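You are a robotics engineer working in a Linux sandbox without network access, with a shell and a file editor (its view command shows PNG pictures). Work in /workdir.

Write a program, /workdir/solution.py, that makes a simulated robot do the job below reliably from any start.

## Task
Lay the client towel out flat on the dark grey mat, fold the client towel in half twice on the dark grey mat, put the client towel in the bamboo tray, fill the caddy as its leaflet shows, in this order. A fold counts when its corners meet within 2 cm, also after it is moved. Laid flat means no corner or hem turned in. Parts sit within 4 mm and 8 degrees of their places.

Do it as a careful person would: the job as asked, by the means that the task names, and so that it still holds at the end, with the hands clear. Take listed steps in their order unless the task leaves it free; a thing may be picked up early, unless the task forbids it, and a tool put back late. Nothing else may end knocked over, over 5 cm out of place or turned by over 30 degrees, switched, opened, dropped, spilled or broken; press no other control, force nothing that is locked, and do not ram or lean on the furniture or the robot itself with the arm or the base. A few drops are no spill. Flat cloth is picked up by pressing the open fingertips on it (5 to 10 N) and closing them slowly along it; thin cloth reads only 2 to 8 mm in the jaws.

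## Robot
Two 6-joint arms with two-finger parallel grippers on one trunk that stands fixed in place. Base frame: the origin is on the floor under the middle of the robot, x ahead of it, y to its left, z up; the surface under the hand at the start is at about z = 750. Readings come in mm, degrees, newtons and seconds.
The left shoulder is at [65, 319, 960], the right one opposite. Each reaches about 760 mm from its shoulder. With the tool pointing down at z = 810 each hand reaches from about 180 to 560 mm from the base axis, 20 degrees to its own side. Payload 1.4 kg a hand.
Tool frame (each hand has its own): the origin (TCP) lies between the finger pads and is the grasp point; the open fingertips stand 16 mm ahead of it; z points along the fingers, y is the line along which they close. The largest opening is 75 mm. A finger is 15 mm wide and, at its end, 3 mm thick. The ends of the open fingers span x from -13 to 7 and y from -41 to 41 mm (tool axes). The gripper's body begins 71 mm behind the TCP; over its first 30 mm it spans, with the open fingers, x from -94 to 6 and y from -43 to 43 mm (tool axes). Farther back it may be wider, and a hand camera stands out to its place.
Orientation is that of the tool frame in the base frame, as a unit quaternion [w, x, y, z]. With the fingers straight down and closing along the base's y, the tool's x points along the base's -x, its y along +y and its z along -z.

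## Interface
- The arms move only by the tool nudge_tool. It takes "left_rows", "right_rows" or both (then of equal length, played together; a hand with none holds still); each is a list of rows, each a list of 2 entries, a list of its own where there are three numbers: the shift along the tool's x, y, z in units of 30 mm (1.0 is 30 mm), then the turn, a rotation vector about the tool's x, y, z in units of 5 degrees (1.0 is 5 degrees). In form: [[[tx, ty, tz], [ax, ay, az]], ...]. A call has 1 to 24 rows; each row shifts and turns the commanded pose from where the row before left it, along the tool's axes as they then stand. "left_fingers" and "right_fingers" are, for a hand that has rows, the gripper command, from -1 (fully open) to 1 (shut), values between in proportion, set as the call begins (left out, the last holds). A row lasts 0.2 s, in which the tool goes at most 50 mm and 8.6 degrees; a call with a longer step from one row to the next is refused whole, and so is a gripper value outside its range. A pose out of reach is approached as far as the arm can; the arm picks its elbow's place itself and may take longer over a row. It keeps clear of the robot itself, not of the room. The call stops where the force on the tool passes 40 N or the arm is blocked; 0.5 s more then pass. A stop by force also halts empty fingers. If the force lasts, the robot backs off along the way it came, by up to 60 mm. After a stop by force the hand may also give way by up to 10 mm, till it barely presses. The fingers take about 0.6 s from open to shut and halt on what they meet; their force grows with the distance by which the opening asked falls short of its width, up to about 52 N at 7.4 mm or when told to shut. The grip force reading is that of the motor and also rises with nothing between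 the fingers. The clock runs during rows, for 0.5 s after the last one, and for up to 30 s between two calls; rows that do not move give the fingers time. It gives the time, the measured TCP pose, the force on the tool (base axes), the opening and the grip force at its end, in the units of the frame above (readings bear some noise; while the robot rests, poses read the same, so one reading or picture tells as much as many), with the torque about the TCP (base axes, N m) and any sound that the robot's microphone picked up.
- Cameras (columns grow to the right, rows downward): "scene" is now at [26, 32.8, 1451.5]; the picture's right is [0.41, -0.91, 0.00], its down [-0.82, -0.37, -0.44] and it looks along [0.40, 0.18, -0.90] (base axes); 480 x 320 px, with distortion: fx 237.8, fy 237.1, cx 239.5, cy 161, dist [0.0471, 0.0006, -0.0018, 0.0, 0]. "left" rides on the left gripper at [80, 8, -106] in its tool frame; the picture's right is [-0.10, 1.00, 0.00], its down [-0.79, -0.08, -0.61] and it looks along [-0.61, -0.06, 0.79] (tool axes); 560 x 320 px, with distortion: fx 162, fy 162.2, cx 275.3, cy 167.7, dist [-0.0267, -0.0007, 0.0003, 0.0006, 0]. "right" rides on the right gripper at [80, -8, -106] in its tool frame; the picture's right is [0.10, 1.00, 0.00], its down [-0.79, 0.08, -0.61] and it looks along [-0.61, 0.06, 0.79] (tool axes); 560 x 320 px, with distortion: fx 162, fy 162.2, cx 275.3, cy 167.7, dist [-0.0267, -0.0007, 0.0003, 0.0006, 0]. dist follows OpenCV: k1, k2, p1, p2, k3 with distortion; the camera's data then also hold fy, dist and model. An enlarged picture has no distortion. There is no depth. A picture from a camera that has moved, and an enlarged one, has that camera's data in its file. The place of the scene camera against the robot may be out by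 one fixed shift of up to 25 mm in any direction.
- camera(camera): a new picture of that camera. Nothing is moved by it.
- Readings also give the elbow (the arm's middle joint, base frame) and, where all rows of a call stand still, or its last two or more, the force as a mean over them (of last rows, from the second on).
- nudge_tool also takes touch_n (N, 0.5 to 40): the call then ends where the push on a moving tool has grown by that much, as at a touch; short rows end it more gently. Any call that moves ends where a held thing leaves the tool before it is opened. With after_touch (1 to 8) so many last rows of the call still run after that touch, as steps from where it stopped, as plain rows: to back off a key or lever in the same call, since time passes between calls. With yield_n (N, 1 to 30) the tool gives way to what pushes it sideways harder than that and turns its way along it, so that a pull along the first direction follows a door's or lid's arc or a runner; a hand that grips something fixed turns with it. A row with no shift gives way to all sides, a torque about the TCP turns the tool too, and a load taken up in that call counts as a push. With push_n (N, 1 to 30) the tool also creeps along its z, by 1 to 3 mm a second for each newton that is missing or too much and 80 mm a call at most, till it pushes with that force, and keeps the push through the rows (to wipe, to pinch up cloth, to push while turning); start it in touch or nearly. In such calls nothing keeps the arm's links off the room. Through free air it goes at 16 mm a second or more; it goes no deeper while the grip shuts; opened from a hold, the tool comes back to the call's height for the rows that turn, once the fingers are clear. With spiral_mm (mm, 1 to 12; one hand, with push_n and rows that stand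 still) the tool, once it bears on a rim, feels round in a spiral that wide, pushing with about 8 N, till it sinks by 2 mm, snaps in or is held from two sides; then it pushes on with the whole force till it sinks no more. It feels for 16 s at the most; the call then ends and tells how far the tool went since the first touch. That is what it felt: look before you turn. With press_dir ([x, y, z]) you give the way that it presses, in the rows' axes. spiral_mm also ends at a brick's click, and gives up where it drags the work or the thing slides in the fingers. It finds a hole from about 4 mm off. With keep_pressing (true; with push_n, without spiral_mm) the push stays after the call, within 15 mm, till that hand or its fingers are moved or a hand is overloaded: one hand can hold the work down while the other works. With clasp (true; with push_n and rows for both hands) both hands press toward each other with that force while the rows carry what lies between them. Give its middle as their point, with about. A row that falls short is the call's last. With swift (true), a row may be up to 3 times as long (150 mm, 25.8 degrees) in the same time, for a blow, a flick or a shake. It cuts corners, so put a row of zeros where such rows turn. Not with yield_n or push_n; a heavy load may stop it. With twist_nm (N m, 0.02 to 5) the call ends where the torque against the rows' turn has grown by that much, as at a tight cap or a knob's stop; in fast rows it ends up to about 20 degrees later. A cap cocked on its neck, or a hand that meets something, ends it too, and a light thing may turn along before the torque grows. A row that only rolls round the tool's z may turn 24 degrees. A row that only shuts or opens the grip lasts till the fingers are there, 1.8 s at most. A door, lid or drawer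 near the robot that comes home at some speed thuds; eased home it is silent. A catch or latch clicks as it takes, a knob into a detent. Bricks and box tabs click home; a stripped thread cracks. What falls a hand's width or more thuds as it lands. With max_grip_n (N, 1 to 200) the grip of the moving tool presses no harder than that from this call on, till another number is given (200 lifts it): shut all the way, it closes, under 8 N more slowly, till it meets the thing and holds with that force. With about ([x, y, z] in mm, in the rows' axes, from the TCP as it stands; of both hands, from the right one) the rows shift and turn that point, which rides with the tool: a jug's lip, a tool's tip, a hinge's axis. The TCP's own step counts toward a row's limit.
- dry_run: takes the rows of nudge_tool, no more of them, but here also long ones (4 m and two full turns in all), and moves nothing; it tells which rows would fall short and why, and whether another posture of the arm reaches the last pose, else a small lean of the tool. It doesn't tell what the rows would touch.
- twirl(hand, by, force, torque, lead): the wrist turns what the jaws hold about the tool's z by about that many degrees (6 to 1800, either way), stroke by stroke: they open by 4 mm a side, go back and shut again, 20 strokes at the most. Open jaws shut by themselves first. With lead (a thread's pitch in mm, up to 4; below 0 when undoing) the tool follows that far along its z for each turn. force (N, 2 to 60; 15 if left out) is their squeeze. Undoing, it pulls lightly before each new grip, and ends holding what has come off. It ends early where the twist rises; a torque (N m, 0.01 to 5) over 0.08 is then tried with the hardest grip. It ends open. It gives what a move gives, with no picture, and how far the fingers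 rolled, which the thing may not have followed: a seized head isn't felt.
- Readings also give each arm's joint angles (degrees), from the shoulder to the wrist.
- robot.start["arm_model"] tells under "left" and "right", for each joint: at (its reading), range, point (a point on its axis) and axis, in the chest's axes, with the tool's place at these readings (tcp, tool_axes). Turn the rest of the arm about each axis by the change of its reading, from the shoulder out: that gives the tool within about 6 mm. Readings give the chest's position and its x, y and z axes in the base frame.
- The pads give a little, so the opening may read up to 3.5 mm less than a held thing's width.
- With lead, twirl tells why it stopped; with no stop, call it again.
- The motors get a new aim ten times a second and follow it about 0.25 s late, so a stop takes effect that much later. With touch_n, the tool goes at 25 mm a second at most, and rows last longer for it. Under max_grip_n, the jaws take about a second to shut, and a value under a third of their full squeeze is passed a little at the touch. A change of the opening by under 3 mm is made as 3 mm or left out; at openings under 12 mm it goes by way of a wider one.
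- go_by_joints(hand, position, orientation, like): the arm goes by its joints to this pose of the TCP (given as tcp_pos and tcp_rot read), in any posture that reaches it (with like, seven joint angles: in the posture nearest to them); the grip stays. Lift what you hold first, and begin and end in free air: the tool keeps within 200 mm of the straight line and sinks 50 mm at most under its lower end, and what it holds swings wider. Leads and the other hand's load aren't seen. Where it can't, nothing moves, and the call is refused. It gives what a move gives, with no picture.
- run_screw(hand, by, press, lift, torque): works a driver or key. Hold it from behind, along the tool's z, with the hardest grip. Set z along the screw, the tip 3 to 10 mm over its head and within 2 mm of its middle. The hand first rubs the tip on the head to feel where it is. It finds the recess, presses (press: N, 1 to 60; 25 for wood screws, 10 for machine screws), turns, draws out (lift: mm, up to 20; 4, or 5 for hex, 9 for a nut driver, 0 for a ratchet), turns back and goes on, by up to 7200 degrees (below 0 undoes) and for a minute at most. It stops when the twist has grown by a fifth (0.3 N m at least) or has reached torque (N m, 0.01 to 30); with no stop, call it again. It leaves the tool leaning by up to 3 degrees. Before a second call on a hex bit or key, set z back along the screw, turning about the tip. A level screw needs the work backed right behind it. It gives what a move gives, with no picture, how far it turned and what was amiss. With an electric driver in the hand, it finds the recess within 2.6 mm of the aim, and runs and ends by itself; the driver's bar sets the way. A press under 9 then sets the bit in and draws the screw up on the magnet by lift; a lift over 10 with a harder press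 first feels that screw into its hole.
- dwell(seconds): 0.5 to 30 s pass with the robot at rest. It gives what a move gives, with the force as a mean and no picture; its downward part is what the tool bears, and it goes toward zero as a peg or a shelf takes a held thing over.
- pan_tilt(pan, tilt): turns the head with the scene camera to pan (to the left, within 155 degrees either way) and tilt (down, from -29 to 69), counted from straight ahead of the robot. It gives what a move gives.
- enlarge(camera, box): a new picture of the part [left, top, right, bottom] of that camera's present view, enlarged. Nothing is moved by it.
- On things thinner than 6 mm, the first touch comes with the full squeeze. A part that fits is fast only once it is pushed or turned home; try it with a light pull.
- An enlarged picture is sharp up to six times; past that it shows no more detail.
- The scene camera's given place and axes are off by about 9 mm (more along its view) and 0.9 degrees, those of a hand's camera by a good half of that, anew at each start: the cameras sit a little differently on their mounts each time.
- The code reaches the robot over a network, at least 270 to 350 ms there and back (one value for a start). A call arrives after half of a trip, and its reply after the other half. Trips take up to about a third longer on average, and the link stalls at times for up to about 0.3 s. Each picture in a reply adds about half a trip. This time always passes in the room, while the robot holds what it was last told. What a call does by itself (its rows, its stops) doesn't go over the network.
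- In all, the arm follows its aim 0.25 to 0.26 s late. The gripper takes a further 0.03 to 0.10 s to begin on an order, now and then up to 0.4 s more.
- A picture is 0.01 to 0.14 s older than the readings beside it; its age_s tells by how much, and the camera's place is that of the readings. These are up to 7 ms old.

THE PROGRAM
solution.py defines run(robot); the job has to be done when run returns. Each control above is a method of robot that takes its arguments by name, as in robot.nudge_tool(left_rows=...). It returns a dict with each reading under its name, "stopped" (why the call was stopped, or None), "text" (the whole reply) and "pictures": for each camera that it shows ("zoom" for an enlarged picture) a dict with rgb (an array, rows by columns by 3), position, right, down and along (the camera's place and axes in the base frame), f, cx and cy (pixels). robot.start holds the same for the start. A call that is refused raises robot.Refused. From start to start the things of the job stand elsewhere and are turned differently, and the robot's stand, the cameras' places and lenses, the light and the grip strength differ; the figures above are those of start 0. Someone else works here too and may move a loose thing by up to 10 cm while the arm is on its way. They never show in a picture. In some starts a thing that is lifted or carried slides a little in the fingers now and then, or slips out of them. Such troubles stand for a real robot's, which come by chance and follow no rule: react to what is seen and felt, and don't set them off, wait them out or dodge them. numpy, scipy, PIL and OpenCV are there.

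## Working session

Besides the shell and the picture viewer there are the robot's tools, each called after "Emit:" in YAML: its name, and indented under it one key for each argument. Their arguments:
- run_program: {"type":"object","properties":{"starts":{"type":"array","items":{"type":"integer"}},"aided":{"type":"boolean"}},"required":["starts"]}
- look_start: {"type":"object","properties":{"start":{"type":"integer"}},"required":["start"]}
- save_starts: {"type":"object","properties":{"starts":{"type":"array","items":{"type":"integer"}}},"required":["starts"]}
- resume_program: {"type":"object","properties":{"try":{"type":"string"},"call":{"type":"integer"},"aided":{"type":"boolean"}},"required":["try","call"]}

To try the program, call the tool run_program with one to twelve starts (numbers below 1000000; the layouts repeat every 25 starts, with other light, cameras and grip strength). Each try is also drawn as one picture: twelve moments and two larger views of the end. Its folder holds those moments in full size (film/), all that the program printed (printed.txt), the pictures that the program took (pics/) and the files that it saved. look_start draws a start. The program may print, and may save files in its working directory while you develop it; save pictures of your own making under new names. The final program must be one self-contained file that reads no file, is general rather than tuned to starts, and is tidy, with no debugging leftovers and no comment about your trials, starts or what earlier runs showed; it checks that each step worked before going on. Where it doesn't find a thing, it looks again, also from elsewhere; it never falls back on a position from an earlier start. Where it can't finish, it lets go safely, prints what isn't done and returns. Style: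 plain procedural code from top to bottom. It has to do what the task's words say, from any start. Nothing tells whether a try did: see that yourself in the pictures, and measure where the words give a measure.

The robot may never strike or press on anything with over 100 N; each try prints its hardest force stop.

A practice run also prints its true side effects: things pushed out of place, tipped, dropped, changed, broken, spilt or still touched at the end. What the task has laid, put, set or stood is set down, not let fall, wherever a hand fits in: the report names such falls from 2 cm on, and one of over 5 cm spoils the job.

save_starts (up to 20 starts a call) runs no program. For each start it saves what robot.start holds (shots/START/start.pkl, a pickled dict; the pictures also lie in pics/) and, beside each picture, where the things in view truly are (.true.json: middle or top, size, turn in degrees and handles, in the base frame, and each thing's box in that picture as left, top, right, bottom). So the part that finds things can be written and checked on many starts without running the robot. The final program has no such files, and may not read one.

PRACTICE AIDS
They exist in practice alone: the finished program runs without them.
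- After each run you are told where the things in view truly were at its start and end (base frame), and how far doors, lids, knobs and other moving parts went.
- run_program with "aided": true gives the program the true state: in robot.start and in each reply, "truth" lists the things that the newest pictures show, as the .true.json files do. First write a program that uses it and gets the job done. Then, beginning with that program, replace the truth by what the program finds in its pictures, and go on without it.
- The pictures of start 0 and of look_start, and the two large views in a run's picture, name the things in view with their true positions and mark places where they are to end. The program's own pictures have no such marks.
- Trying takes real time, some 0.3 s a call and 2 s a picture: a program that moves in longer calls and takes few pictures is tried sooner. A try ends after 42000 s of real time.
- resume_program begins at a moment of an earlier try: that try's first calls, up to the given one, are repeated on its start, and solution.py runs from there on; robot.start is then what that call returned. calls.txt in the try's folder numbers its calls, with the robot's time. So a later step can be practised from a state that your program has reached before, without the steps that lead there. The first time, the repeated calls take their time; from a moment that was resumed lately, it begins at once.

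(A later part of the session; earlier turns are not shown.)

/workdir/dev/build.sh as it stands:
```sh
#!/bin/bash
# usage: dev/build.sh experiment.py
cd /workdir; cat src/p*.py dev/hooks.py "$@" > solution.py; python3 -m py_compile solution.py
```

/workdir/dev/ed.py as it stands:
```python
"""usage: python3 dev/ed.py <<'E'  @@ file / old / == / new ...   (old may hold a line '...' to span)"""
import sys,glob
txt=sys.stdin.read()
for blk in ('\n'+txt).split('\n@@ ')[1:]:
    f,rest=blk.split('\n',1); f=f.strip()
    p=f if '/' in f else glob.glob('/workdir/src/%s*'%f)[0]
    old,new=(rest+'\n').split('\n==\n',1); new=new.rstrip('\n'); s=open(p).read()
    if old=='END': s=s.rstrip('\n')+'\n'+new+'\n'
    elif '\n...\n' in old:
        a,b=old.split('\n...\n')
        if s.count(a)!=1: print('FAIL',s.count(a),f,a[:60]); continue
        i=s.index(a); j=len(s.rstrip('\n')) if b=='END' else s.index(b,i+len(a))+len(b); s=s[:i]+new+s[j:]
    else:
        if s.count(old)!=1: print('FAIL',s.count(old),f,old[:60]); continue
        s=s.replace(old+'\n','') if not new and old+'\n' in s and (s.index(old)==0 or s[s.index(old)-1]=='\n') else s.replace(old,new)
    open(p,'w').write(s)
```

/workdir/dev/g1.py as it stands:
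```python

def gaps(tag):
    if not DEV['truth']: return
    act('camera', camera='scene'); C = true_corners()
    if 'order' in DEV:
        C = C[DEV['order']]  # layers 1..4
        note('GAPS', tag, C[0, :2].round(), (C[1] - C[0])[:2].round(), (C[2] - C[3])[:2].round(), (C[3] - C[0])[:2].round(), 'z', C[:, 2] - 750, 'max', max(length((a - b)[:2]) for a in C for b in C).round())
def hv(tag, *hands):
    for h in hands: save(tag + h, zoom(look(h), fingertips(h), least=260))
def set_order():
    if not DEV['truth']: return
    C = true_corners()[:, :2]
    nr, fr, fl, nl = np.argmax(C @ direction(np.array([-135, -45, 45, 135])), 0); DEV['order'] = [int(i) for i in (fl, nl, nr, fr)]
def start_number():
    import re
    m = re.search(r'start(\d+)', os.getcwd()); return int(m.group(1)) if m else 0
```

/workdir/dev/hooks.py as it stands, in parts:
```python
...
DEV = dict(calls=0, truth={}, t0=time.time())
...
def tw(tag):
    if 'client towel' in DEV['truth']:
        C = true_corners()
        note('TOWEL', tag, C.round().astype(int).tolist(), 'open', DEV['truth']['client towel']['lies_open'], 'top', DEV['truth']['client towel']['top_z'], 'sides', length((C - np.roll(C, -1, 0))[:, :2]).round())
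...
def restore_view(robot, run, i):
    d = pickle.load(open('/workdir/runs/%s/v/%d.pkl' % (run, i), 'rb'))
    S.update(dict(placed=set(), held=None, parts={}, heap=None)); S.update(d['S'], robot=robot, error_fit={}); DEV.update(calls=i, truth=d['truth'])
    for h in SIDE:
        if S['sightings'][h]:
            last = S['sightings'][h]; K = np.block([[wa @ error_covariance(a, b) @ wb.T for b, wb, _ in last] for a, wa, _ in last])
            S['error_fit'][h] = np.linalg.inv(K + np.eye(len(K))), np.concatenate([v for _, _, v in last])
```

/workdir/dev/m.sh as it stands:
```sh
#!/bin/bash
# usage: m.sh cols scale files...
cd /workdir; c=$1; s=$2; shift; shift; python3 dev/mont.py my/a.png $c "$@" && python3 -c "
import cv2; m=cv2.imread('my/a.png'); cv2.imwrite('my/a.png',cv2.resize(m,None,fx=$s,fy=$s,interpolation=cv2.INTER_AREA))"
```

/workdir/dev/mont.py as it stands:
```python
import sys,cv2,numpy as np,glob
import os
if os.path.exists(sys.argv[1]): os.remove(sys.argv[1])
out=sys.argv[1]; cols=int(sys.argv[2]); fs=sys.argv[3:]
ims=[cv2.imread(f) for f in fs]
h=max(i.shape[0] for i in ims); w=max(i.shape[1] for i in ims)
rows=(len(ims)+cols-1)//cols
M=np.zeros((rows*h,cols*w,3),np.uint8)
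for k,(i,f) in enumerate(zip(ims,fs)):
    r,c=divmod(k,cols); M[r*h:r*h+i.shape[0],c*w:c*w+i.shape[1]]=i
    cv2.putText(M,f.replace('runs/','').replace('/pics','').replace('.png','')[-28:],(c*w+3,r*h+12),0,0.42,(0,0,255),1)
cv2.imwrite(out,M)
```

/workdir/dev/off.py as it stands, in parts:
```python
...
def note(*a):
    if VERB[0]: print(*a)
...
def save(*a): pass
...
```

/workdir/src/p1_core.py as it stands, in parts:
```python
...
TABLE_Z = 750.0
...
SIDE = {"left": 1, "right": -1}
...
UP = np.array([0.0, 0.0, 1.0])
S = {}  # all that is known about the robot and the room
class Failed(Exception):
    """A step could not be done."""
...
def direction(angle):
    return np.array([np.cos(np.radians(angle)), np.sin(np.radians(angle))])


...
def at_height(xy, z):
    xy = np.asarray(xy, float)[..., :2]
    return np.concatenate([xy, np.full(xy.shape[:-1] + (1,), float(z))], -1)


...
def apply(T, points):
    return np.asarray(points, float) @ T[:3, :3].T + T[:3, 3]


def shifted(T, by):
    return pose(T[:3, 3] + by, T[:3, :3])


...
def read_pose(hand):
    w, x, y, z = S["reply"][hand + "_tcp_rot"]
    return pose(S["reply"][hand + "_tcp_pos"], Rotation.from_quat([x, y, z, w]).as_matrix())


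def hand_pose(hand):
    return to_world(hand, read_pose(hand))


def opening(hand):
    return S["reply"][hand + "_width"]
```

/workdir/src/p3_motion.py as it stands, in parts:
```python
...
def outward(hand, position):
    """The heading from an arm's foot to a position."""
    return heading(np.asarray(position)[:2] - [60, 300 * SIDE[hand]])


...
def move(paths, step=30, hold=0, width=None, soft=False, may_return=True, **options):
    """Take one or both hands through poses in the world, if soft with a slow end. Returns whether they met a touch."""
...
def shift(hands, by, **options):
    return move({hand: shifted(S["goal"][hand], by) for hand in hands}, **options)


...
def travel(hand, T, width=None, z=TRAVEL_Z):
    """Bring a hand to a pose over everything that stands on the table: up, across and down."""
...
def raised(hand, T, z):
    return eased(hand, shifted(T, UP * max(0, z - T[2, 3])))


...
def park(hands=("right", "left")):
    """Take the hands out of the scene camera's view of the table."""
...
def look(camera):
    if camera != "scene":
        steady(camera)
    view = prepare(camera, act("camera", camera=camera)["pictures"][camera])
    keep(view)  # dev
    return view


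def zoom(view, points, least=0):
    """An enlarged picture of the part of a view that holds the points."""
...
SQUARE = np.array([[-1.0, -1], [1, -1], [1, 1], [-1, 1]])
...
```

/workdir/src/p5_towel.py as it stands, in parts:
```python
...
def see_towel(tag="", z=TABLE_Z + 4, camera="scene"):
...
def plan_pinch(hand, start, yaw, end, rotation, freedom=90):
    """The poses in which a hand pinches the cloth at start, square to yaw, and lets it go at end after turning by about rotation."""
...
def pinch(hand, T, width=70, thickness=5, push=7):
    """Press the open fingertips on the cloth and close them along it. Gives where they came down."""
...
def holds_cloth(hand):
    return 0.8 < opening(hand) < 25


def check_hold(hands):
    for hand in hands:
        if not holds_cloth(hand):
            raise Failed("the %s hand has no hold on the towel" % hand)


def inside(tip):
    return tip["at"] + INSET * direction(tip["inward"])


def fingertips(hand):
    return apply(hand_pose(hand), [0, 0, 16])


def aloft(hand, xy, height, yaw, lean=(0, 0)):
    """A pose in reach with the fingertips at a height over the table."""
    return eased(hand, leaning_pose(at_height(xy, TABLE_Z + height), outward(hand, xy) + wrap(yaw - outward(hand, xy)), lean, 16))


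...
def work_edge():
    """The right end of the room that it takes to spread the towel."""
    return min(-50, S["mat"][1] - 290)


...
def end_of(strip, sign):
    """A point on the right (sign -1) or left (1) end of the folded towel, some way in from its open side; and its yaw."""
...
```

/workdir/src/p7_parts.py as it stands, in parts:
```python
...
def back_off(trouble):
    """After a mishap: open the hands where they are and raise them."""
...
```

View /workdir/my/a.png

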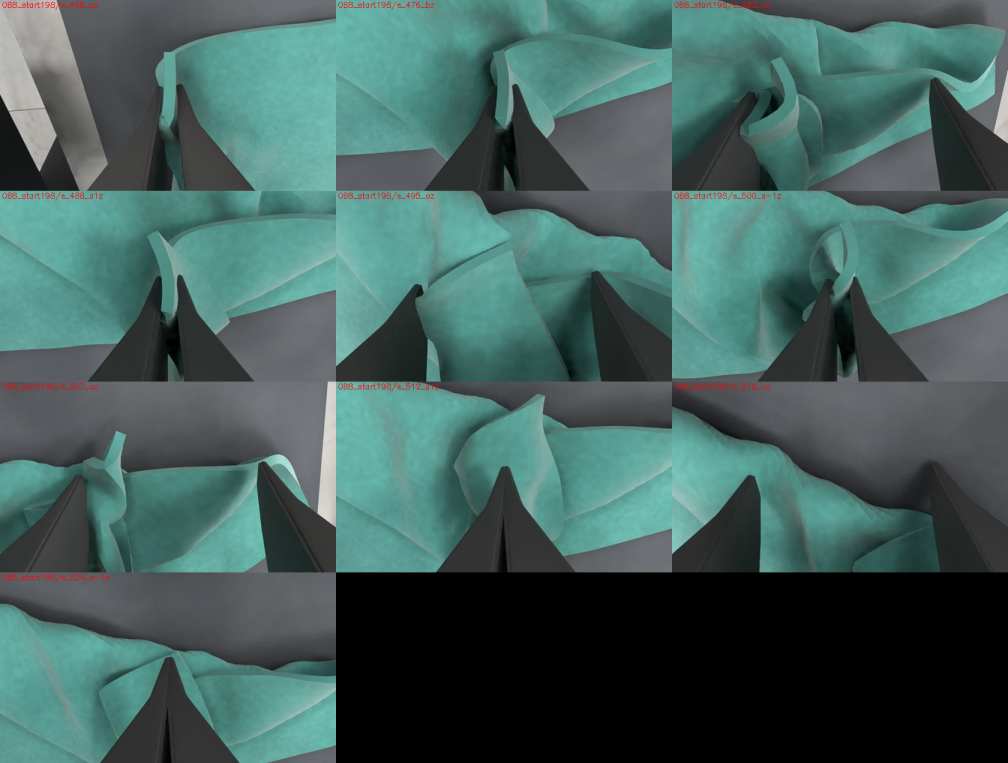

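```bash
cd /workdir && cat src/p7_parts.py
```

```text
# ---------------------------------------------------------------- handling the caddy's parts

GRIP_HEIGHTS = {"bottle": (58, 29), "tube": (64, 46), "brush": (62, 26)}  # near the top, and near the middle
UPRIGHT_SLANTS = [20, 25, 15, 30, 10, 35, 40, 0, 45, 50]
RAISING_SLANTS = [-45, 55, -50, 50, -40, 60]
LYING_SLANTS = [90, -90, 100, -100, 80, -80, 110, -110, 70, -70, 120, -120, 60, -60, 130, -130]
PAD = 7.0  # how far ahead of the TCP a part's axis is held


def grip_width(name, height):
    """The opening with which the fingers come down round a part."""
    heights, radii = PROFILES[PARTS[name][0]]
    return 2 * np.interp(np.arange(height - 12, height + 20), heights, radii).max() + 16


def grip_pose(T, height, slant, spin):
    """The tool on a part at the pose T: slant is the angle from the part's axis, spin the side from which it comes."""
    return T @ leaning_pose(UP * height, spin, slant * direction(spin), PAD)


def best_grip(name, T, height, slant):
    """The cost and the spin of the best grip of one kind on a part at the pose T; the cost is infinite if there is none."""
    points, solids = gripper_points(grip_width(name, height)), obstacles([name])
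    middle = apply(T, UP * height)
    error = expected_error("left", leaning_pose(middle, outward("left", middle), 30 * direction(outward("left", middle))))[0]
    options = [(np.inf, 0)]
    for spin in range(0, 360, 10):
        G = grip_pose(T, height, slant, spin)
        hand = apply(G, points)
        dip = max(0, TABLE_Z - hand[:, 2].min())
        if dip > 2 or hand[points[:, 2] < -60, 2].min() < BOARD_Z + 6:
            continue
        room = min(solve_arm("left", offset(shifted(G, lift * UP), -error))[1] for lift in (-5, 45))
        if room > 5 and length(hand[:, :2] - [60, 300]).min() > 90:
            gap = clearance(hand, solids)
            if gap > 1.5:
                twist = abs(wrap(yaw_and_lean("left", G)[0] - outward("left", middle)))
                options.append((80 / min(room, 40) + 60 / min(gap, 15) + twist / 60 + 30 * abs(G[2, 1]) + 8 * dip, spin))
    return min(options)


def plan_transfer(name, goals, height, slants):
    """A grip that serves both where a part is and at the first possible goal, with the tool's pose at either end."""
    picks = {slant: best_grip(name, S["parts"][name], height, slant) for slant in slants}
    picks = {slant: pick for slant, pick in picks.items() if pick[0] < np.inf}
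    for goal in goals if picks else []:
        places = {slant: best_grip(name, goal, height, slant) for slant in picks}
        slant = min(picks, key=lambda slant: picks[slant][0] + places[slant][0] + 0.3 * slants.index(slant))
        if places[slant][0] < np.inf:
            return {"height": height, "slant": slant, "goal": goal, "take": grip_pose(S["parts"][name], height, slant, picks[slant][1]),
                    "put": grip_pose(goal, height, slant, places[slant][1])}
    return None


def free_spots(name, least_y):
    """Level places left of a line where there is room for a part, the roomiest and handiest first."""
    spots = grid((215, least_y), (500, S["mat"][1] + 520), 15)
    gaps = clearance(at_height(spots, TABLE_Z + 15)[:, None], obstacles([name, "board"]))
    from_edge = beyond_edge("board", BOARD_SIZE, spots)
    costs = abs(length(spots - [60, 300]) - 350) / 6 + abs(spots[:, 1] - S["mat"][1] - 60) / 20 - np.minimum(gaps, 110)
    chosen = []
    for k in np.argsort(costs):
        if len(chosen) < 6 and gaps[k] > 30 and abs(from_edge[k]) > 25 and all(length(spots[k] - spot) > 40 for spot in chosen):
            chosen.append(spots[k])
    return chosen


def lying_goals(name, spots):
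    """Poses in which a part can be laid down, first those from which it can then be stood up."""
    others = []
    for spot in spots:
        for yaw in outward("left", spot) + np.array([-105, 105, -90, 90, -135, 135, 180, -60, 60, -30, 30, 0]):
            T = resting_pose(name, spot, 90, yaw)
            if clearance(part_points(name, T), obstacles([name])) < 10:
                continue
            if any(best_grip(name, T, GRIP_HEIGHTS[PARTS[name][0]][1], slant)[0] < 30 for slant in RAISING_SLANTS):
                yield T
            else:
                others.append(T)
    yield from others


def plan_step(name, goals):
    """The next transfer that brings a part nearer to standing at one of the goals: stand it up, or turn it so that it can be."""
    top, middle = GRIP_HEIGHTS[PARTS[name][0]]
    spots = free_spots(name, S["mat"][1] - 100)
    standing = [resting_pose(name, spot) for spot in spots]
    if stands(name):
        return plan_transfer(name, goals, top, UPRIGHT_SLANTS) or plan_transfer(name, standing, top, UPRIGHT_SLANTS)
    return (plan_transfer(name, [goal for goal in goals if goal[2, 3] < HOLE_Z] + standing, middle, RAISING_SLANTS)
            or plan_transfer(name, lying_goals(name, spots), middle, LYING_SLANTS))


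def measure_held(name, view):
    """Find where a part really sits in the fingers, from a picture of the left hand's camera."""
    if opening("left") < 8:
        raise Failed("the %s has slipped out of the fingers" % name)
    view = zoom(view, [part_points(name, shifted(hand_pose("left") @ S["held"], -slide * UP), 10) for slide in (0, 20)])
    view["image"], tool, held = view["bare"], to_world("left", view["reading"]), S["held"]
    scale = pixels_per_mm(view, apply(tool @ held, UP * 20))

    def setting(change):
        pads = pose(UP * PAD)
        return view["pose"], {name: tool @ offset(pads, change) @ np.linalg.inv(pads) @ held}

    def oddness(change):
        return length(change[..., :3]) / 100 + np.minimum(np.maximum(change[..., 4] / 90, -change[..., 4] / 45), 0.14)

    def refined(change):
        reaches = [max(3, round(mm * scale)) for mm in (3, 2, 1.2, 0.8)]
        more, _, counts = fit_edges([view], lambda more: setting(change + more), np.diag([1.5, 1.5, 1.5, 1, 1, 1]) ** 2, reaches)
        T = setting(change + more)[1][name]
        share = counts[name] / len(silhouette(name, apply(np.linalg.inv(T), view["pose"][:3, 3]))[0])
        return match_part(view, sharp, name, T, np.zeros((1, 3)))[0] + 0.5 * share - oddness(change + more), T

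    rough, sharp = (part_cues(view, name, slack * scale, shaded=True) for slack in (1.2, 0.6))
    tries, shifts = [], np.insert(grid((-6, -4), (7, 5), 2), 1, 0, 1)
    for slide in range(0, 25, 8):
        for swing in range(-36, 37, 3):
            change = np.r_[-slide * tool[2, :3] * [1, 0, 1], 0, swing, 0]
            changes = change + np.c_[shifts, 0 * shifts]
            scores = match_part(view, rough, name, setting(change)[1][name], shifts @ tool[:3, :3].T) - oddness(changes)
            tries.append((scores.max(), changes[np.argmax(scores)]))
    tries.sort(key=lambda match: -match[0])
    starts = [swing * np.eye(6)[4] for swing in (0, -5, 5, -10, 10)] + [change for _, change in tries[:4]]
    score, T = best_of([refined(change) for change in starts])
    note("   held", difference(held, np.linalg.inv(tool) @ T), "w", opening("left")); tp("   held", name, T, score); save_part("held", view, name, T)  # dev
    if score > 0.5:
        S["held"] = np.linalg.inv(tool) @ T


def sight_caddy(view, least):
    """Correct the caddy's place by a picture of the left hand. Gives what takes the world's places to the hand's."""
    view = zoom(view, box_around("caddy", 8))
    covariance = np.diag([0, 0, 0, 0, 0, 0, 3.0, 3, 2]) ** 2
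    covariance[:6, :6] = expected_error("left", view["reading"])[1]
    tool = to_world("left", view["reading"])

    def setting(change):
        return offset(tool, change) @ S["mount"]["left"], {"caddy": S["caddy"] + change[6:]}

    change, _, counts = fit_edges([view], setting, covariance, (14, 9, 6, 4, 3))
    note("   caddy", change, counts)  # dev
    if counts["caddy"] < least:
        raise Failed("the caddy is not where it was")
    S["caddy"] = S["caddy"] + change[6:]
    save("caddy", dict(view, pose=setting(change)[0]), apply(frame_of("caddy", S["caddy"]), RIMS["caddy"][0][::3]))  # dev
    return tool @ np.linalg.inv(offset(tool, change))


def aligned(G, goal):
    """The tool pose nearest to G that puts the held part on its goal."""
    axis = (G @ S["held"])[:3, 2]
    R = turn(unit(np.cross(axis, goal[:3, 2])) * np.degrees(np.arccos(min(1, axis @ goal[:3, 2])))) @ G[:3, :3]
    return pose(goal[:3, 3] - R @ S["held"][:3, 3], R)


def take_part(name, plan):
    """Close the fingers on a part and lift it. Its pose in the tool's frame is kept as "held"."""
    G, height = plan["take"], plan["height"]
    move({"left": [raised("left", G, 865), shifted(G, 40 * UP)]}, width=grip_width(name, height))
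    come_down("left", shifted(G, 28 * UP), UP * PAD, 2.5)
    if move({"left": G}, step=5, soft=True, touch_n=12) and length(difference(G, hand_pose("left"))[:3]) > 6:
        raise Failed("the fingers met something on their way to the " + name)
    shift(["left"], 0, hold=6, width=0, max_grip_n=20 if name == "hand cream" else 40)
    note("grip", name, yaw_and_lean("left", G), difference(G, hand_pose("left")), "w", opening("left"))  # dev
    if not -8 < opening("left") - (grip_width(name, height) - 16) < 4:
        raise Failed("the fingers did not get hold of the " + name)
    S["held"] = np.linalg.inv(hand_pose("left")) @ S["parts"].pop(name)
    S["held"][1, 3] -= apply(S["held"], UP * height)[1]
    shift(["left"], 45 * UP, step=10)


def lower_into_hole(P, feel):
    """Lower the held part, if asked feeling round for the hole when it meets the rim. Returns whether the tool got down to P."""
    for height in (13, 8, -1.5):
        shift(["left"], min(0, P[2, 3] + height - S["goal"]["left"][2, 3]) * UP, step=2.5)
        miss = (hand_pose("left") @ S["held"] - P @ S["held"])[:3, 3]
        note("   lowered", height, miss, S["reply"]["left_ft_force"], true_miss())  # dev
        behind = miss[2] - max(height, 0.5)
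        stuck = behind > 3.5 or (height > 0 and behind > 1 and S["reply"]["left_ft_force"][2] > 5)
        if stuck and feel:
            shift(["left"], 0, hold=3, push_n=6, spiral_mm=6, press_dir=(-hand_pose("left")[2, :3]).tolist())
            return lower_into_hole(P, False)
        if stuck or length(miss[:2]) > 8:
            return False
    return True


def release_part(name, T):
    shift(["left"], 0, hold=2, width=opening("left") + 16)
    S["parts"][name], S["held"] = T, None
    shift(["left"], 45 * UP, step=10)


def set_down(name, goal, G):
    travel("left", drawn_back(G, 915), z=CARRY_Z)
    view = look("left")
    locate_hand(view)
    measure_held(name, view)
    P = aligned(G, goal)
    move({"left": [raised("left", P, 915), shifted(P, 25 * UP)]})
    come_down("left", shifted(P, 7 * UP), S["held"][:3, 3], 4)
    move({"left": shifted(P, -3 * UP)}, step=2.5)
    release_part(name, goal)


def put_aside(name, height):
    """Set the held part down at a free spot, standing or lying as its seat in the fingers allows."""
    slant, spots = heading(-S["held"][[2, 0], 2]), free_spots(name, S["mat"][1] - 100)
    for goal in chain([resting_pose(name, spot) for spot in spots], lying_goals(name, spots)):
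        cost, spin = best_grip(name, goal, height, slant)
        if cost < np.inf:
            return set_down(name, goal, grip_pose(goal, height, slant, spin))


def set_in_hole(name, G):
    move({"left": raised("left", S["goal"]["left"], CARRY_Z)})
    for nudge, feel in ((0, False), (0, False), (-2.5, False), (2.5, False), (0, True)):
        travel("left", drawn_back(G, 920), z=920)
        view = look("left")
        locate_hand(view)
        measure_held(name, view)
        P = aligned(G, sight_caddy(view, 30) @ hole_pose(name))
        move({"left": [raised("left", P, 920), shifted(P, 45 * UP)]}, step=20)
        come_down("left", shifted(P, 30 * UP), S["held"][:3, 3], 3)
        view = look("left")
        measure_held(name, view)
        P = shifted(aligned(G, sight_caddy(view, 10) @ hole_pose(name)), nudge * unit(at_height(P[:3, 0], 0)))
        come_down("left", shifted(P, 21.5 * UP), S["held"][:3, 3], 1)
        if lower_into_hole(P, feel):
            release_part(name, hole_pose(name))
            if not sits_in_hole(zoom(look("left"), part_points(name, hole_pose(name), 15)), name):
                raise Failed("the %s does not stand in its hole" % name)
            return
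    raise Failed("the %s did not go into its hole" % name)


def advance_part(name, goals):
    """Look at a part from near by and make one transfer with it. Returns whether it has reached one of the goals."""
    DEV["part"] = name  # dev
    plan, middle = plan_step(name, goals), middle_of(name)
    out = outward("left", middle)
    for G in (plan["take"] if plan else leaning_pose(middle, out, 25 * direction(out)), leaning_pose(middle, out - 50)):
        if sight_part(name, look_from(drawn_back(G, 895))):
            break
    else:
        S["in_vain"].append((name, middle))
        raise Failed("the %s is not where it was" % name)
    plan = plan_step(name, goals)
    if plan is None:
        raise Failed("there is no room to grip the " + name)
    note("plan", name, plan["height"], plan["slant"], yaw_and_lean("left", plan["take"]), plan["goal"][:3, 3], plan["goal"][:3, 2], yaw_and_lean("left", plan["put"]))  # dev
    if length(difference(G, plan["take"])) > 25:
        look_from(drawn_back(plan["take"], 895))
    take_part(name, plan)
    try:
        if plan["goal"][2, 3] == HOLE_Z:
            set_in_hole(name, plan["put"])
        else:
            set_down(name, plan["goal"], plan["put"])
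    except Failed:
        if S["held"] is not None and opening("left") > 8:
            put_aside(name, plan["height"])
        raise
    return any(plan["goal"] is goal for goal in goals)


def back_off(trouble):
    """After a mishap: open the hands where they are and raise them."""
    print("Trouble:", trouble)
    note("TROUBLE", trouble)  # dev
    S["held"] = None
    for hand in SIDE:
        if S["goal"][hand][2, 3] < TRAVEL_Z or opening(hand) < 35:
            with suppress(Failed):
                shift([hand], 0, hold=2, width=min(75, opening(hand) + 16))
            with suppress(Failed):
                move({hand: raised(hand, S["goal"][hand], TRAVEL_Z)}, step=15)


def next_part(efforts):
    """Lying parts are stood up first, while the empty caddy leaves the most room. Then the leaflet's order holds."""
    names = sorted(set(S["parts"]) - S["placed"], key=lambda name: (efforts[name] // 9, stands(name), list(PARTS).index(name)))
    return next((name for name in names if plan_step(name, [hole_pose(name)])), names[0] if names else None)


def fill_caddy():
    efforts = dict.fromkeys(PARTS, 0)
    for _ in range(16):
        find_parts()
        if len(S["placed"]) == len(PARTS):
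            return
        while (name := next_part(efforts)) and efforts[name] < 36:
            efforts[name] += 1
            try:
                if advance_part(name, [hole_pose(name)]):
                    S["placed"].add(name)
                    result(name)  # dev
            except Failed as trouble:
                efforts[name] += 2
                back_off(trouble)
                break
    raise Failed("not in the caddy: " + ", ".join(name for name in PARTS if name not in S["placed"]))


def clear_mat():
    """Stand the parts that are on the mat, where the towel would sweep over them, out of its way."""
    for _ in range(5):
        find_parts()
        S["heap"] = towel_outline(look("scene"), TABLE_Z + 20)
        names = [name for name in S["parts"] if middle_of(name)[1] < S["mat"][1] + (235 if stands(name) else 265)]
        if not names:
            break
        try:
            for name in names:
                for _ in range(4):
                    if advance_part(name, [resting_pose(name, spot) for spot in free_spots(name, S["mat"][1] + 310)]):
                        break
        except Failed as trouble:
            back_off(trouble)
    S["heap"] = None
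```

```bash
cd /workdir && python3 dev/ed.py <<'E'
@@ p3
    for _ in range(12):
        arguments, played
==
    for _ in range(30):
        arguments, played
@@ p5
def let_go(hands, width):
    shift(hands, 0, hold=2, width=width)
    shift(hands, 50 * UP, step=15)
==
def lift_off(hands):
    """Raise the opened hands, and shut them to feel whether cloth has come along."""
    shift(hands, 50 * UP, step=15)
    shift(hands, 50 * UP, step=25, hold=3, width=0)
    if any(holds_cloth(hand) for hand in hands):
        raise Failed("the towel clings to a finger")


def let_go(hands, width):
    shift(hands, 0, hold=2, width=width)
    lift_off(hands)
@@ p5
width=third * width / 3, **press)
    shift(hands, 50 * UP, step=15)
==
width=third * width / 3, **press)
    lift_off(hands)
@@ p5
def put_towel_down(trouble):
...
    back_off(trouble)
==
def pull_free(hand, other):
    """Get clinging cloth off a finger: trail the towel out, hold its tail with the other hand and draw the open fingers away."""
    foot, way, yaw = np.array([310, work_edge() + 80]), direction(75 * SIDE[hand]), -20 * SIDE[hand]
    park([other])
    path = [aloft(hand, foot + far * way, height, yaw) for far, height in ((0, 300), (0, 480), (40, 340), (250, 170))]
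    move({hand: [raised(hand, S["goal"][hand], TABLE_Z + 200)] + path}, step=20, hold=2)
    tip = min(see_towel("tail")["tips"], key=lambda tip: tip["at"] @ way)
    pinch(other, plan_pinch(other, inside(tip), tip["inward"], inside(tip), 0)[0])
    check_hold([other])
    anchor = fingertips(other)[:2]
    move({hand: aloft(hand, anchor + 480 * way, 230, yaw)}, width=75, step=12, touch_n=30)
    note("PULLED", S["reply"]["stopped"], S["reply"][hand + "_ft_force"], fingertips(hand) - fingertips(other), opening(other))  # dev
    let_go([other], 50)


def put_towel_down(trouble):
    """After a mishap: lay down on the mat what the hands still hold of the towel, and see that they are free of it."""
    hands = [hand for hand in SIDE if holds_cloth(hand) and fingertips(hand)[2] > TABLE_Z + 40]
    if hands:
        height = min(fingertips(hand)[2] for hand in hands) - TABLE_Z
        rows = {"right": work_edge() + 130, "left": work_edge() + 330}
        with suppress(Failed):
            move({hand: [aloft(hand, (x, rows[hand]), z, 20) for x, z in ((400, min(height, 350)), (280, 25))] for hand in hands}, step=16)
    back_off(trouble)
    for _ in range(6):
        try:
            shift(SIDE, 0, hold=5, width=0)
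            hand, other = sorted(SIDE, key=holds_cloth, reverse=True)
            if not holds_cloth(hand):
                return
            pull_free(hand, other)
        except Failed as more_trouble:
            back_off(more_trouble)
@@ p5
    end, yaw = end_of(see_towel("mid", TABLE_Z + 7, "left"), 1)
==
    end, yaw = end_of(see_towel("mid", TABLE_Z + 7, "left"), 1)
    end += 6.5 * direction(yaw - 130)  # the inner layer reaches farther than the pinched one
@@ p5
for short, height in ((60, 27), (20, 50))]}, step=8)
==
for short, height in ((60, 27), (20, 50))]}, step=8)
    lift_off(["left"])
@@ p5
for z in (16, 60)]}, step=8)
==
for z in (16, 60)]}, step=8)
    lift_off(["right"])
E
cat > dev/r.py <<'E'
def run(robot):
    restore_view(robot, '085_start198', 445); S['reply'] = robot.start; DEV['calls'] = 461; DEV['stop'] = robot.start['time'] + 260
    for h in SIDE:
        S['aim'][h] = read_pose(h); S['goal'][h] = hand_pose(h); S['trim'][h] = np.zeros(6); S['adrift'][h] = True
    try:
        try:
            lift_off(SIDE)
        except Failed as t:
            put_towel_down(t)
        park(); towel = see_towel('after')
        tip = min(towel['tips'], key=lambda t: t['at'][1])
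        pinch('right', plan_pinch('right', inside(tip), tip['inward'], inside(tip), 0)[0]); shift(['right'], 100 * UP)
        pull_free('right', 'left'); park(); see_towel('after')
    except Exception:
        note(traceback.format_exc()[-600:])
E
dev/build.sh dev/g1.py dev/r.py
```

```text
(no output)
```

Emit:
resume_program:
  try: "085_start198"
  call: 461
  aided: true

```text
start 198: the program ran to its end; ended at 1317 s after 90 calls; force stops 0; side effects: towel tray was pushed out of place; client towel is still touched; picture: runs/089_start198/film.png
truly, at the start (base frame, mm): client towel middle [359.0, 190.0, 778.0], its own corners [[267.0, 140.0, 753.0], [380.0, 215.0, 753.0], [505.0, 236.0, 753.0], [258.0, 163.0, 779.0]], 20% lying open; dark grey mat top [380.0, 250.0, 750.0], turned -90.0 degrees; bamboo tray top [393.0, -78.0, 754.0], turned -76.0 degrees; manicure caddy middle [475.0, 649.0, 770.0], turned -68.0 degrees; base coat bottle middle [195.0, 683.0, 797.0], turned -110.0 degrees; cherry polish bottle middle [332.0, 583.0, 797.0], turned 133.0 degrees; top coat bottle middle [281.0, 637.0, 797.0], turned -89.0 degrees; nail prep bottle middle [218.0, 604.0, 797.0], turned -74.0 degrees; small oil bottle middle [342.0, 674.0, 797.0], turned 118.0 degrees; hand cream tube middle [252.0, 554.0, 800.0], turned 67.0 degrees; nail dusting brush middle [268.0, 745.0, 765.0], turned -177.0 degrees; bamboo tray middle [393.0, -78.0, 760.0], turned -76.0 degrees; caddy board middle [350.0, 605.0, 754.0], turned -89.0 degrees
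truly, at the end (base frame, mm): client towel middle [463.0, 240.0, 836.0], its own corners [[414.0, 76.0, 753.0], [492.0, 353.0, 760.0], [480.0, 447.0, 953.0], [388.0, 216.0, 760.0]], 19% lying open; dark grey mat top [380.0, 250.0, 750.0], turned -90.0 degrees; manicure caddy middle [475.0, 649.0, 770.0], turned -68.0 degrees; base coat bottle middle [195.0, 683.0, 797.0], turned -110.0 degrees; cherry polish bottle middle [332.0, 583.0, 797.0], turned 133.0 degrees; top coat bottle middle [281.0, 637.0, 797.0], turned -89.0 degrees; nail prep bottle middle [218.0, 604.0, 797.0], turned -74.0 degrees; small oil bottle middle [342.0, 674.0, 797.0], turned 118.0 degrees; hand cream tube middle [252.0, 554.0, 800.0], turned 67.0 degrees; nail dusting brush middle [268.0, 745.0, 765.0], turned -177.0 degrees; bamboo tray middle [383.0, -233.0, 760.0], turned -2.0 degrees; caddy leaflet middle [724.0, 614.0, 883.0], turned -93.0 degrees; caddy board middle [350.0, 605.0, 754.0], turned -89.0 degrees
Trouble: the towel clings to a finger
```

```bash
cd /workdir; d=$(ls -d runs/* | tail -1); grep -v "locate\|swinging" $d/log.txt | cut -c1-200; python3 -c "
import cv2; m=cv2.imread('$d/film.png'); cv2.imwrite('my/a.png', m[:600])"; cat dev/k4.py
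```

```text
465|1061s TROUBLE the towel clings to a finger
476|1093s TOWEL tail [[349, 59, 753], [350, 151, 766], [351, 274, 924], [345, 144, 753]] open 0.29 top 954.0 sides [ 92. 123. 130.  85.]
476|1093s SEEN 0.4 [([323, 34], 121), ([409, -7], 105), ([551, 328], 75), ([503, 363], 32), ([335, 193], 129)]
485|1119s pinch right [404.5  12.8 766. ] [101.8   0.    0. ] [-1.6  0.3  4.7] [-1.6 -0.3  2.2] shut [-7.8 -3.6  2.8] w 6.8
486|1130s PULLED None [-11.3, -11.9, -9.0] [ 78.  406.5 220.2] 6.4
498|1159s TOWEL tail [[390, 53, 753], [383, 259, 753], [344, 280, 935], [344, 136, 753]] open 0.3 top 956.0 sides [206.  44. 144.  95.]
498|1159s SEEN 0.4 [([406, -5], 108), ([470, 33], 114), ([524, 326], 81), ([505, 358], 42), ([457, 362], 102)]
505|1179s pinch right [407.5  15.4 766. ] [86.  0.  0.] [ 0.  -0.8  4.5] [-0.2 -0.9  1.4] shut [10.5 -0.4  1.6] w 7.2
506|1190s PULLED None [-8.9, -12.0, -8.1] [ 88.7 412.6 216.8] 6.8
518|1219s TOWEL tail [[389, 41, 753], [301, 245, 753], [346, 283, 937], [323, 134, 757]] open 0.24 top 956.0 sides [223.  59. 150. 114.]
518|1219s SEEN 0.35 [([401, -14], 96), ([457, 71], 133), ([531, 322], 86), ([501, 353], 51), ([454, 362], 75), ([301, 245], 97)]
527|1241s pinch right [399.    6.1 766. ] [95.6  0.   0. ] [1.2 1.  1.8] [ 1.  -0.3 -0.5] shut [-0.6 -0.5 -0.6] w 8.0
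528|1252s PULLED None [-11.1, -13.2, -10.3] [ 64.1 385.6 215.3] 8.0
540|1281s TOWEL tail [[371, 45, 753], [330, 233, 757], [340, 256, 944], [287, 106, 753]] open 0.3 top 956.0 sides [192.  25. 159. 103.]
540|1281s SEEN 0.37 [([437, 10], 129), ([516, 319], 73), ([501, 351], 38)]
550|1305s pinch right [424.4  25.6 766. ] [128.7   0.    0. ] [0.3 0.  7.4] [ 0.2 -0.4  4.1] shut [-5.  -8.8  6.6] w 6.8
551|1317s (hand, anchor + 480 * way, 230, yaw)}, width=75, step=12, touch_n=30)
    ~~~~^^^^^^^^^^^^^^^^^^^^^^^^^^^^^^^^^^^^^^^^^^^^^^^^^^^^^^^^^^^^^^^^^^^^^^^^^^^^^^^^^^
  File "solution.py", line 649, in move
    reply = act("nudge_tool", **arguments)
  File "solution.py", line 568, in act
    record(control, arguments, reply)  # dev
    ~~~~~~^^^^^^^^^^^^^^^^^^^^^^^^^^^
  File "solution.py", line 2172, in record
    if S['reply']['time'] > DEV.get('stop', 1e9): raise RuntimeError('time is up')
                                                  ^^^^^^^^^^^^^^^^^^^^^^^^^^^^^^^^
RuntimeError: time is up

exec(open('dev/off.py').read())
import re
VERB[0]=False
cases=[]
for f in sorted(glob.glob('runs/08[045]*/log.txt')):
    r=f[6:8]+'_'+f.split('start')[1].split('/')[0]
    for m in re.finditer(r'CORNERS (\w+) (\d+) \[(.*?)\].*\n.*GAPS \w+ \[(.*?)\] \[(.*?)\] \[(.*?)\] \[(.*?)\] z \[(.*?)\]',open(f).read()):
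        a=[np.array(x.split(),float) for x in m.groups()[2:]]
        cases.append((r,int(m.group(2)),m.group(1),a[0],a[1]+a[4],a[5][3]))
if __name__=='__main__':
    ims=[]
    for r,i,h,e,t,z in cases:
        if length(e-t)>17:
            v=load(r,i); m=bgr(v)
            for p,c in ((np.r_[e,773+4*(h=='right')],(0,0,255)),(np.r_[t,750+z],(255,0,0))): cv2.circle(m,tuple(int(x) for x in project(v,p)),4,c)
            cv2.putText(m,'%s %d z%d'%(r,i,z),(3,12),0,.5,(0,0,255)); ims.append(cv2.resize(m,None,fx=.8,fy=.8,interpolation=cv2.INTER_AREA))
    print(len(cases),len(ims)); sheet(ims,4)
```

View /workdir/my/a.png

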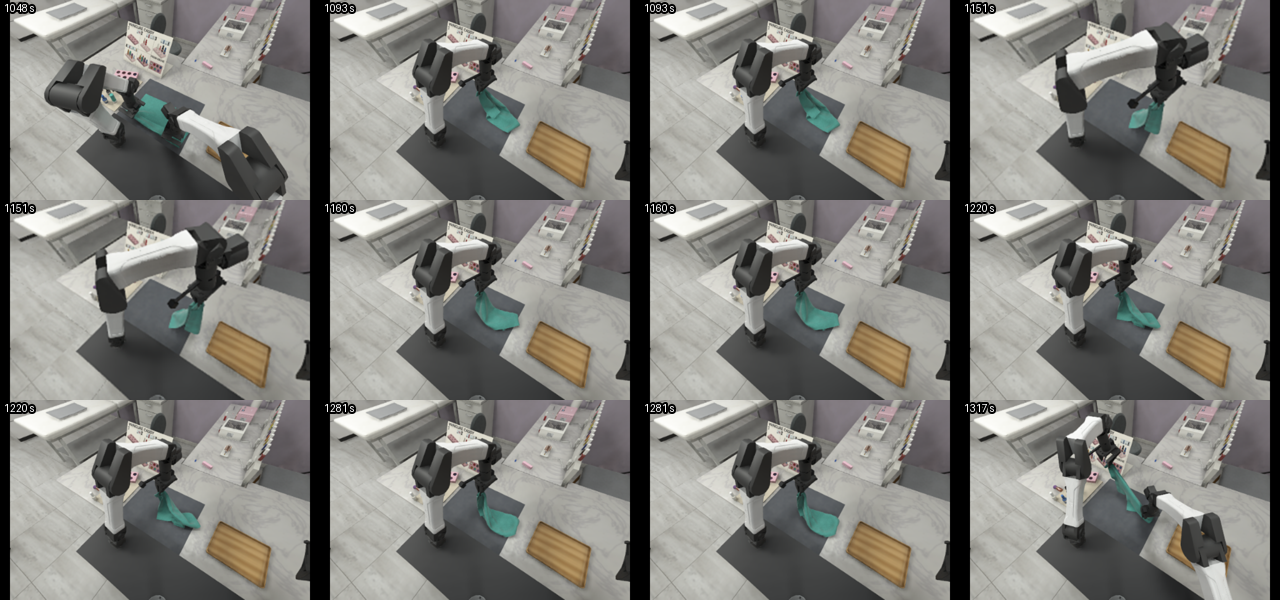

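```bash
cd /workdir && cat > dev/r.py <<'E'
def run(robot):
    restore_view(robot, '085_start198', 445); S['reply'] = robot.start; DEV['calls'] = 461; DEV['stop'] = robot.start['time'] + 130
    for h in SIDE:
        S['aim'][h] = read_pose(h); S['goal'][h] = hand_pose(h); S['trim'][h] = np.zeros(6); S['adrift'][h] = True
    try:
        with suppress(Failed): lift_off(SIDE)
        hand, other = 'left', 'right'
        foot, way, yaw = np.array([310, work_edge() + 80]), direction(75 * SIDE[hand]), 10 * SIDE[hand]
        park([other])
        path = [aloft(hand, foot + far * way, height, yaw) for far, height in ((0, 300), (0, 480), (40, 340), (250, 170))]
        move({hand: [raised(hand, S["goal"][hand], TABLE_Z + 200)] + path}, step=20, hold=2)
        tip = min(see_towel("tail")["tips"], key=lambda tip: tip["at"] @ way)
        pinch(other, plan_pinch(other, inside(tip), tip["inward"], inside(tip), 0)[0])
        anchor = foot - [0, 120 * SIDE[hand]]
        move({other: aloft(other, anchor, 200, 60 * SIDE[hand]), hand: aloft(hand, anchor + [0, 330], 130, 20)}, step=15)
        def rep(tag):
            save(tag, zoom(look('left'), fingertips('left'), least=200)); tw(tag)
            note(tag, S["reply"]["stopped"], S["reply"][hand + "_ft_force"], fingertips(hand) - fingertips(other), opening(other))
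        move({hand: aloft(hand, anchor + [0, 540], 130, 20)}, width=75, step=10, touch_n=10); rep('p')
        xy = apply(S['goal'][hand], [0, 0, 16])[:2]
        for yaw in (55, 90, 115, 140):
            move({hand: aloft(hand, xy, 130, yaw)}, step=10); rep('y%d' % yaw)
            move({hand: aloft(hand, xy + [0, 25], 130, yaw)}, step=10); xy = xy + [0, 25]; rep('q%d' % yaw)
    except Exception:
        note(traceback.format_exc()[-600:])
E
dev/build.sh dev/g1.py dev/r.py
```

```text
(no output)
```

Emit:
resume_program:
  try: "085_start198"
  call: 461
  aided: true

```text
start 198: the program ran to its end; ended at 1131 s after 47 calls; force stops 0; side effects: towel tray was pushed out of place; client towel is still touched; picture: runs/090_start198/film.png
truly, at the start (base frame, mm): client towel middle [359.0, 190.0, 778.0], its own corners [[267.0, 140.0, 753.0], [380.0, 215.0, 753.0], [505.0, 236.0, 753.0], [258.0, 163.0, 779.0]], 20% lying open; dark grey mat top [380.0, 250.0, 750.0], turned -90.0 degrees; bamboo tray top [393.0, -78.0, 754.0], turned -76.0 degrees; manicure caddy middle [475.0, 649.0, 770.0], turned -68.0 degrees; base coat bottle middle [195.0, 683.0, 797.0], turned -110.0 degrees; cherry polish bottle middle [332.0, 583.0, 797.0], turned 133.0 degrees; top coat bottle middle [281.0, 637.0, 797.0], turned -89.0 degrees; nail prep bottle middle [218.0, 604.0, 797.0], turned -74.0 degrees; small oil bottle middle [342.0, 674.0, 797.0], turned 118.0 degrees; hand cream tube middle [252.0, 554.0, 800.0], turned 67.0 degrees; nail dusting brush middle [268.0, 745.0, 765.0], turned -177.0 degrees; bamboo tray middle [393.0, -78.0, 760.0], turned -76.0 degrees; caddy board middle [350.0, 605.0, 754.0], turned -89.0 degrees
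truly, at the end (base frame, mm): client towel middle [317.0, 188.0, 888.0], its own corners [[320.0, 37.0, 906.0], [309.0, 253.0, 753.0], [266.0, 375.0, 907.0], [351.0, 84.0, 828.0]], 20% lying open; dark grey mat top [380.0, 250.0, 750.0], turned -90.0 degrees; bamboo tray top [383.0, -233.0, 754.0], turned -2.0 degrees; manicure caddy middle [475.0, 649.0, 770.0], turned -68.0 degrees; base coat bottle middle [195.0, 683.0, 797.0], turned -110.0 degrees; cherry polish bottle middle [332.0, 583.0, 797.0], turned 133.0 degrees; top coat bottle middle [281.0, 637.0, 797.0], turned -89.0 degrees; nail prep bottle middle [218.0, 604.0, 797.0], turned -74.0 degrees; small oil bottle middle [342.0, 674.0, 797.0], turned 118.0 degrees; hand cream tube middle [252.0, 554.0, 800.0], turned 67.0 degrees; nail dusting brush middle [268.0, 745.0, 765.0], turned -177.0 degrees; caddy board middle [350.0, 605.0, 754.0], turned -89.0 degrees; bamboo tray middle [383.0, -233.0, 760.0], turned -2.0 degrees
```

```bash
cd /workdir; d=$(ls -d runs/* | tail -1); grep -v "locate\|swinging" $d/log.txt | cut -c1-170; dev/m.sh 3 0.6 $d/s_*_[pqy]*.png
```

```text
470|1072s TOWEL tail [[340, 79, 753], [374, 167, 775], [355, 261, 920], [406, 185, 752]] open 0.31 top 952.0 sides [ 95.  96.  92. 125.]
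470|1072s SEEN 0.41 [([327, 54], 122), ([406, 21], 122), ([543, 340], 77), ([481, 372], 63), ([325, 208], 120)]
480|1095s pinch right [405.3  41.  766. ] [92.3  0.   0. ] [-0.  -0.6  5.4] [-0.4 -0.8  3.3] shut [-2.7 -3.5  3.4] w 8.4
484|1106s TOWEL p [[314, -26, 889], [355, 167, 753], [293, 335, 882], [348, -3, 814]] open 0.18 top 967.0 sides [198. 178. 342.  41.]
484|1106s p stopped in row 15 (left hand): the force on the tool changed by as much as was asked; the commanded pose now lies on the row's line, as far along as the tool 
487|1110s TOWEL y55 [[315, -16, 891], [359, 178, 753], [297, 329, 887], [355, -2, 813]] open 0.16 top 967.0 sides [199. 162. 335.  42.]
487|1110s y55 None [3.5, -3.3, 0.4] [-27.5 389.4 -54.5] 8.0
490|1112s TOWEL q55 [[318, -8, 892], [353, 191, 753], [294, 347, 886], [352, 18, 814]] open 0.17 top 967.0 sides [201. 167. 334.  42.]
490|1112s q55 None [-2.0, -9.2, 1.0] [-33.6 400.9 -55.5] 8.0
493|1116s TOWEL y90 [[319, 1, 894], [333, 213, 753], [292, 346, 903], [345, 37, 816]] open 0.2 top 967.0 sides [212. 139. 314.  44.]
493|1116s y90 None [3.1, -6.8, -0.1] [-36.1 387.6 -52.7] 8.0
496|1118s TOWEL q90 [[320, 11, 897], [327, 224, 753], [288, 360, 905], [350, 51, 820]] open 0.2 top 967.0 sides [213. 141. 315.  50.]
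496|1118s q90 None [-2.8, -14.1, 0.9] [-40.8 394.4 -51.1] 8.0
499|1121s TOWEL y115 [[319, 17, 898], [325, 231, 753], [283, 361, 904], [351, 61, 821]] open 0.2 top 966.0 sides [214. 136. 308.  54.]
499|1121s y115 None [3.1, -11.6, 2.3] [-45.5 383.9 -49.7] 8.0
502|1124s TOWEL q115 [[318, 28, 901], [320, 244, 753], [280, 374, 906], [351, 74, 824]] open 0.19 top 967.0 sides [216. 136. 309.  56.]
502|1124s q115 None [-1.3, -19.4, 2.2] [-49.1 388.1 -49.6] 8.0
505|1127s TOWEL y140 [[318, 33, 903], [318, 249, 753], [274, 370, 905], [352, 79, 825]] open 0.19 top 967.0 sides [216. 129. 302.  57.]
505|1127s y140 None [3.7, -14.8, 4.1] [-50.5 377.  -50. ] 8.0
508|1130s TOWEL q140 [[319, 44, 906], [312, 260, 753], [271, 383, 907], [352, 92, 828]] open 0.2 top 968.0 sides [216. 129. 302.  58.]
508|1130s q140 None [-0.9, -25.2, 3.4] [-54.7 381.3 -50. ] 8.0
```

View /workdir/my/a.png

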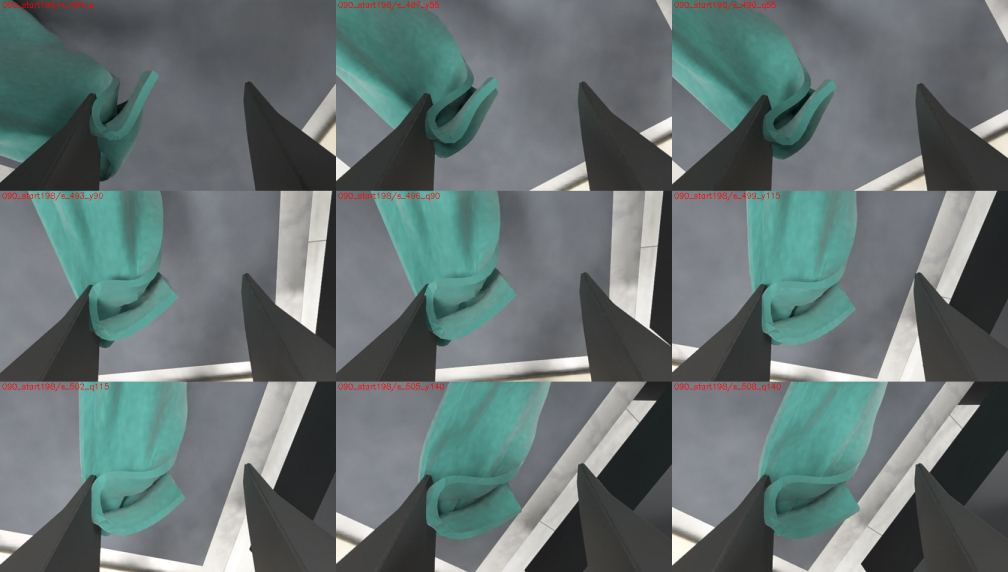

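```bash
cd /workdir && python3 dev/ed.py <<'E'
@@ p5
def pull_free(hand, other):
...
    let_go([other], 50)
==
def rub_off(hand):
    """Rub the fingertips on the mat, shut and opening, for as long as cloth clings to them."""
    shift([hand], 0, hold=5, width=0)
    spot = (330, S["mat"][1] - 110 + 70 * SIDE[hand])
    for attempt in range(20):
        if not holds_cloth(hand):
            return
        note("RUB", hand, attempt, opening(hand))  # dev
        with suppress(Failed):
            park([other for other in SIDE if other != hand and not holds_cloth(other)])
            travel(hand, aloft(hand, spot, 45, outward(hand, spot), 15 * direction(137 * attempt)))
            shift([hand], -60 * UP, step=4, touch_n=12)
            T = S["goal"][hand]
            for width in (0, 20, 60):
                move({hand: [shifted(T, at_height(14 * corner, 0)) for corner in SQUARE]}, step=12, width=width,
                     push_n=14, press_dir=(-T[2, :3]).tolist())
        with suppress(Failed):
            let_go([hand], 60)
@@ p5
    for _ in range(6):
        try:
            shift(SIDE, 0, hold=5, width=0)
...
            back_off(more_trouble)
==
    for hand in SIDE:
        rub_off(hand)
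E
cat > dev/r.py <<'E'
def run(robot):
    restore_view(robot, '085_start198', 445); S['reply'] = robot.start; DEV['calls'] = 461; DEV['stop'] = robot.start['time'] + 150
    for h in SIDE:
        S['aim'][h] = read_pose(h); S['goal'][h] = hand_pose(h); S['trim'][h] = np.zeros(6); S['adrift'][h] = True
    try:
        try:
            lift_off(SIDE)
        except Failed as t:
            put_towel_down(t)
        park(); towel = see_towel('after')
    except Exception:
        note(traceback.format_exc()[-600:])
E
dev/build.sh dev/g1.py dev/r.py; (nohup python3 dev/k4.py > my/k4.txt 2>&1 &)
```

```text
(no output)
```

Emit:
resume_program:
  try: "085_start198"
  call: 461
  aided: true

```text
start 198: the program ran to its end; ended at 1149 s after 59 calls; force stops 0; side effects: mc prep broken; towel tray was pushed out of place; client towel is still touched; picture: runs/091_start198/film.png
truly, at the start (base frame, mm): client towel middle [359.0, 190.0, 778.0], its own corners [[267.0, 140.0, 753.0], [380.0, 215.0, 753.0], [505.0, 236.0, 753.0], [258.0, 163.0, 779.0]], 20% lying open; dark grey mat top [380.0, 250.0, 750.0], turned -90.0 degrees; bamboo tray top [393.0, -78.0, 754.0], turned -76.0 degrees; manicure caddy middle [475.0, 649.0, 770.0], turned -68.0 degrees; base coat bottle middle [195.0, 683.0, 797.0], turned -110.0 degrees; cherry polish bottle middle [332.0, 583.0, 797.0], turned 133.0 degrees; top coat bottle middle [281.0, 637.0, 797.0], turned -89.0 degrees; nail prep bottle middle [218.0, 604.0, 797.0], turned -74.0 degrees; small oil bottle middle [342.0, 674.0, 797.0], turned 118.0 degrees; hand cream tube middle [252.0, 554.0, 800.0], turned 67.0 degrees; nail dusting brush middle [268.0, 745.0, 765.0], turned -177.0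 degrees; bamboo tray middle [393.0, -78.0, 760.0], turned -76.0 degrees; caddy board middle [350.0, 605.0, 754.0], turned -89.0 degrees
truly, at the end (base frame, mm): client towel middle [156.0, 564.0, 817.0], its own corners [[322.0, 434.0, 753.0], [57.0, 585.0, 748.0], [57.0, 588.0, 966.0], [182.0, 452.0, 760.0]], 33% lying open; dark grey mat top [380.0, 250.0, 750.0], turned -90.0 degrees; bamboo tray top [383.0, -233.0, 754.0], turned -2.0 degrees; manicure caddy middle [475.0, 649.0, 770.0], turned -68.0 degrees; base coat bottle middle [195.0, 683.0, 797.0], turned -110.0 degrees; cherry polish bottle middle [332.0, 583.0, 797.0], turned 133.0 degrees; top coat bottle middle [281.0, 637.0, 797.0], turned -89.0 degrees; small oil bottle middle [342.0, 674.0, 797.0], turned 118.0 degrees; nail dusting brush middle [268.0, 745.0, 765.0], turned -177.0 degrees; bamboo tray middle [383.0, -233.0, 760.0], turned -2.0 degrees; caddy board middle [350.0, 605.0, 754.0], turned -89.0 degrees
Trouble: the towel clings to a finger
```

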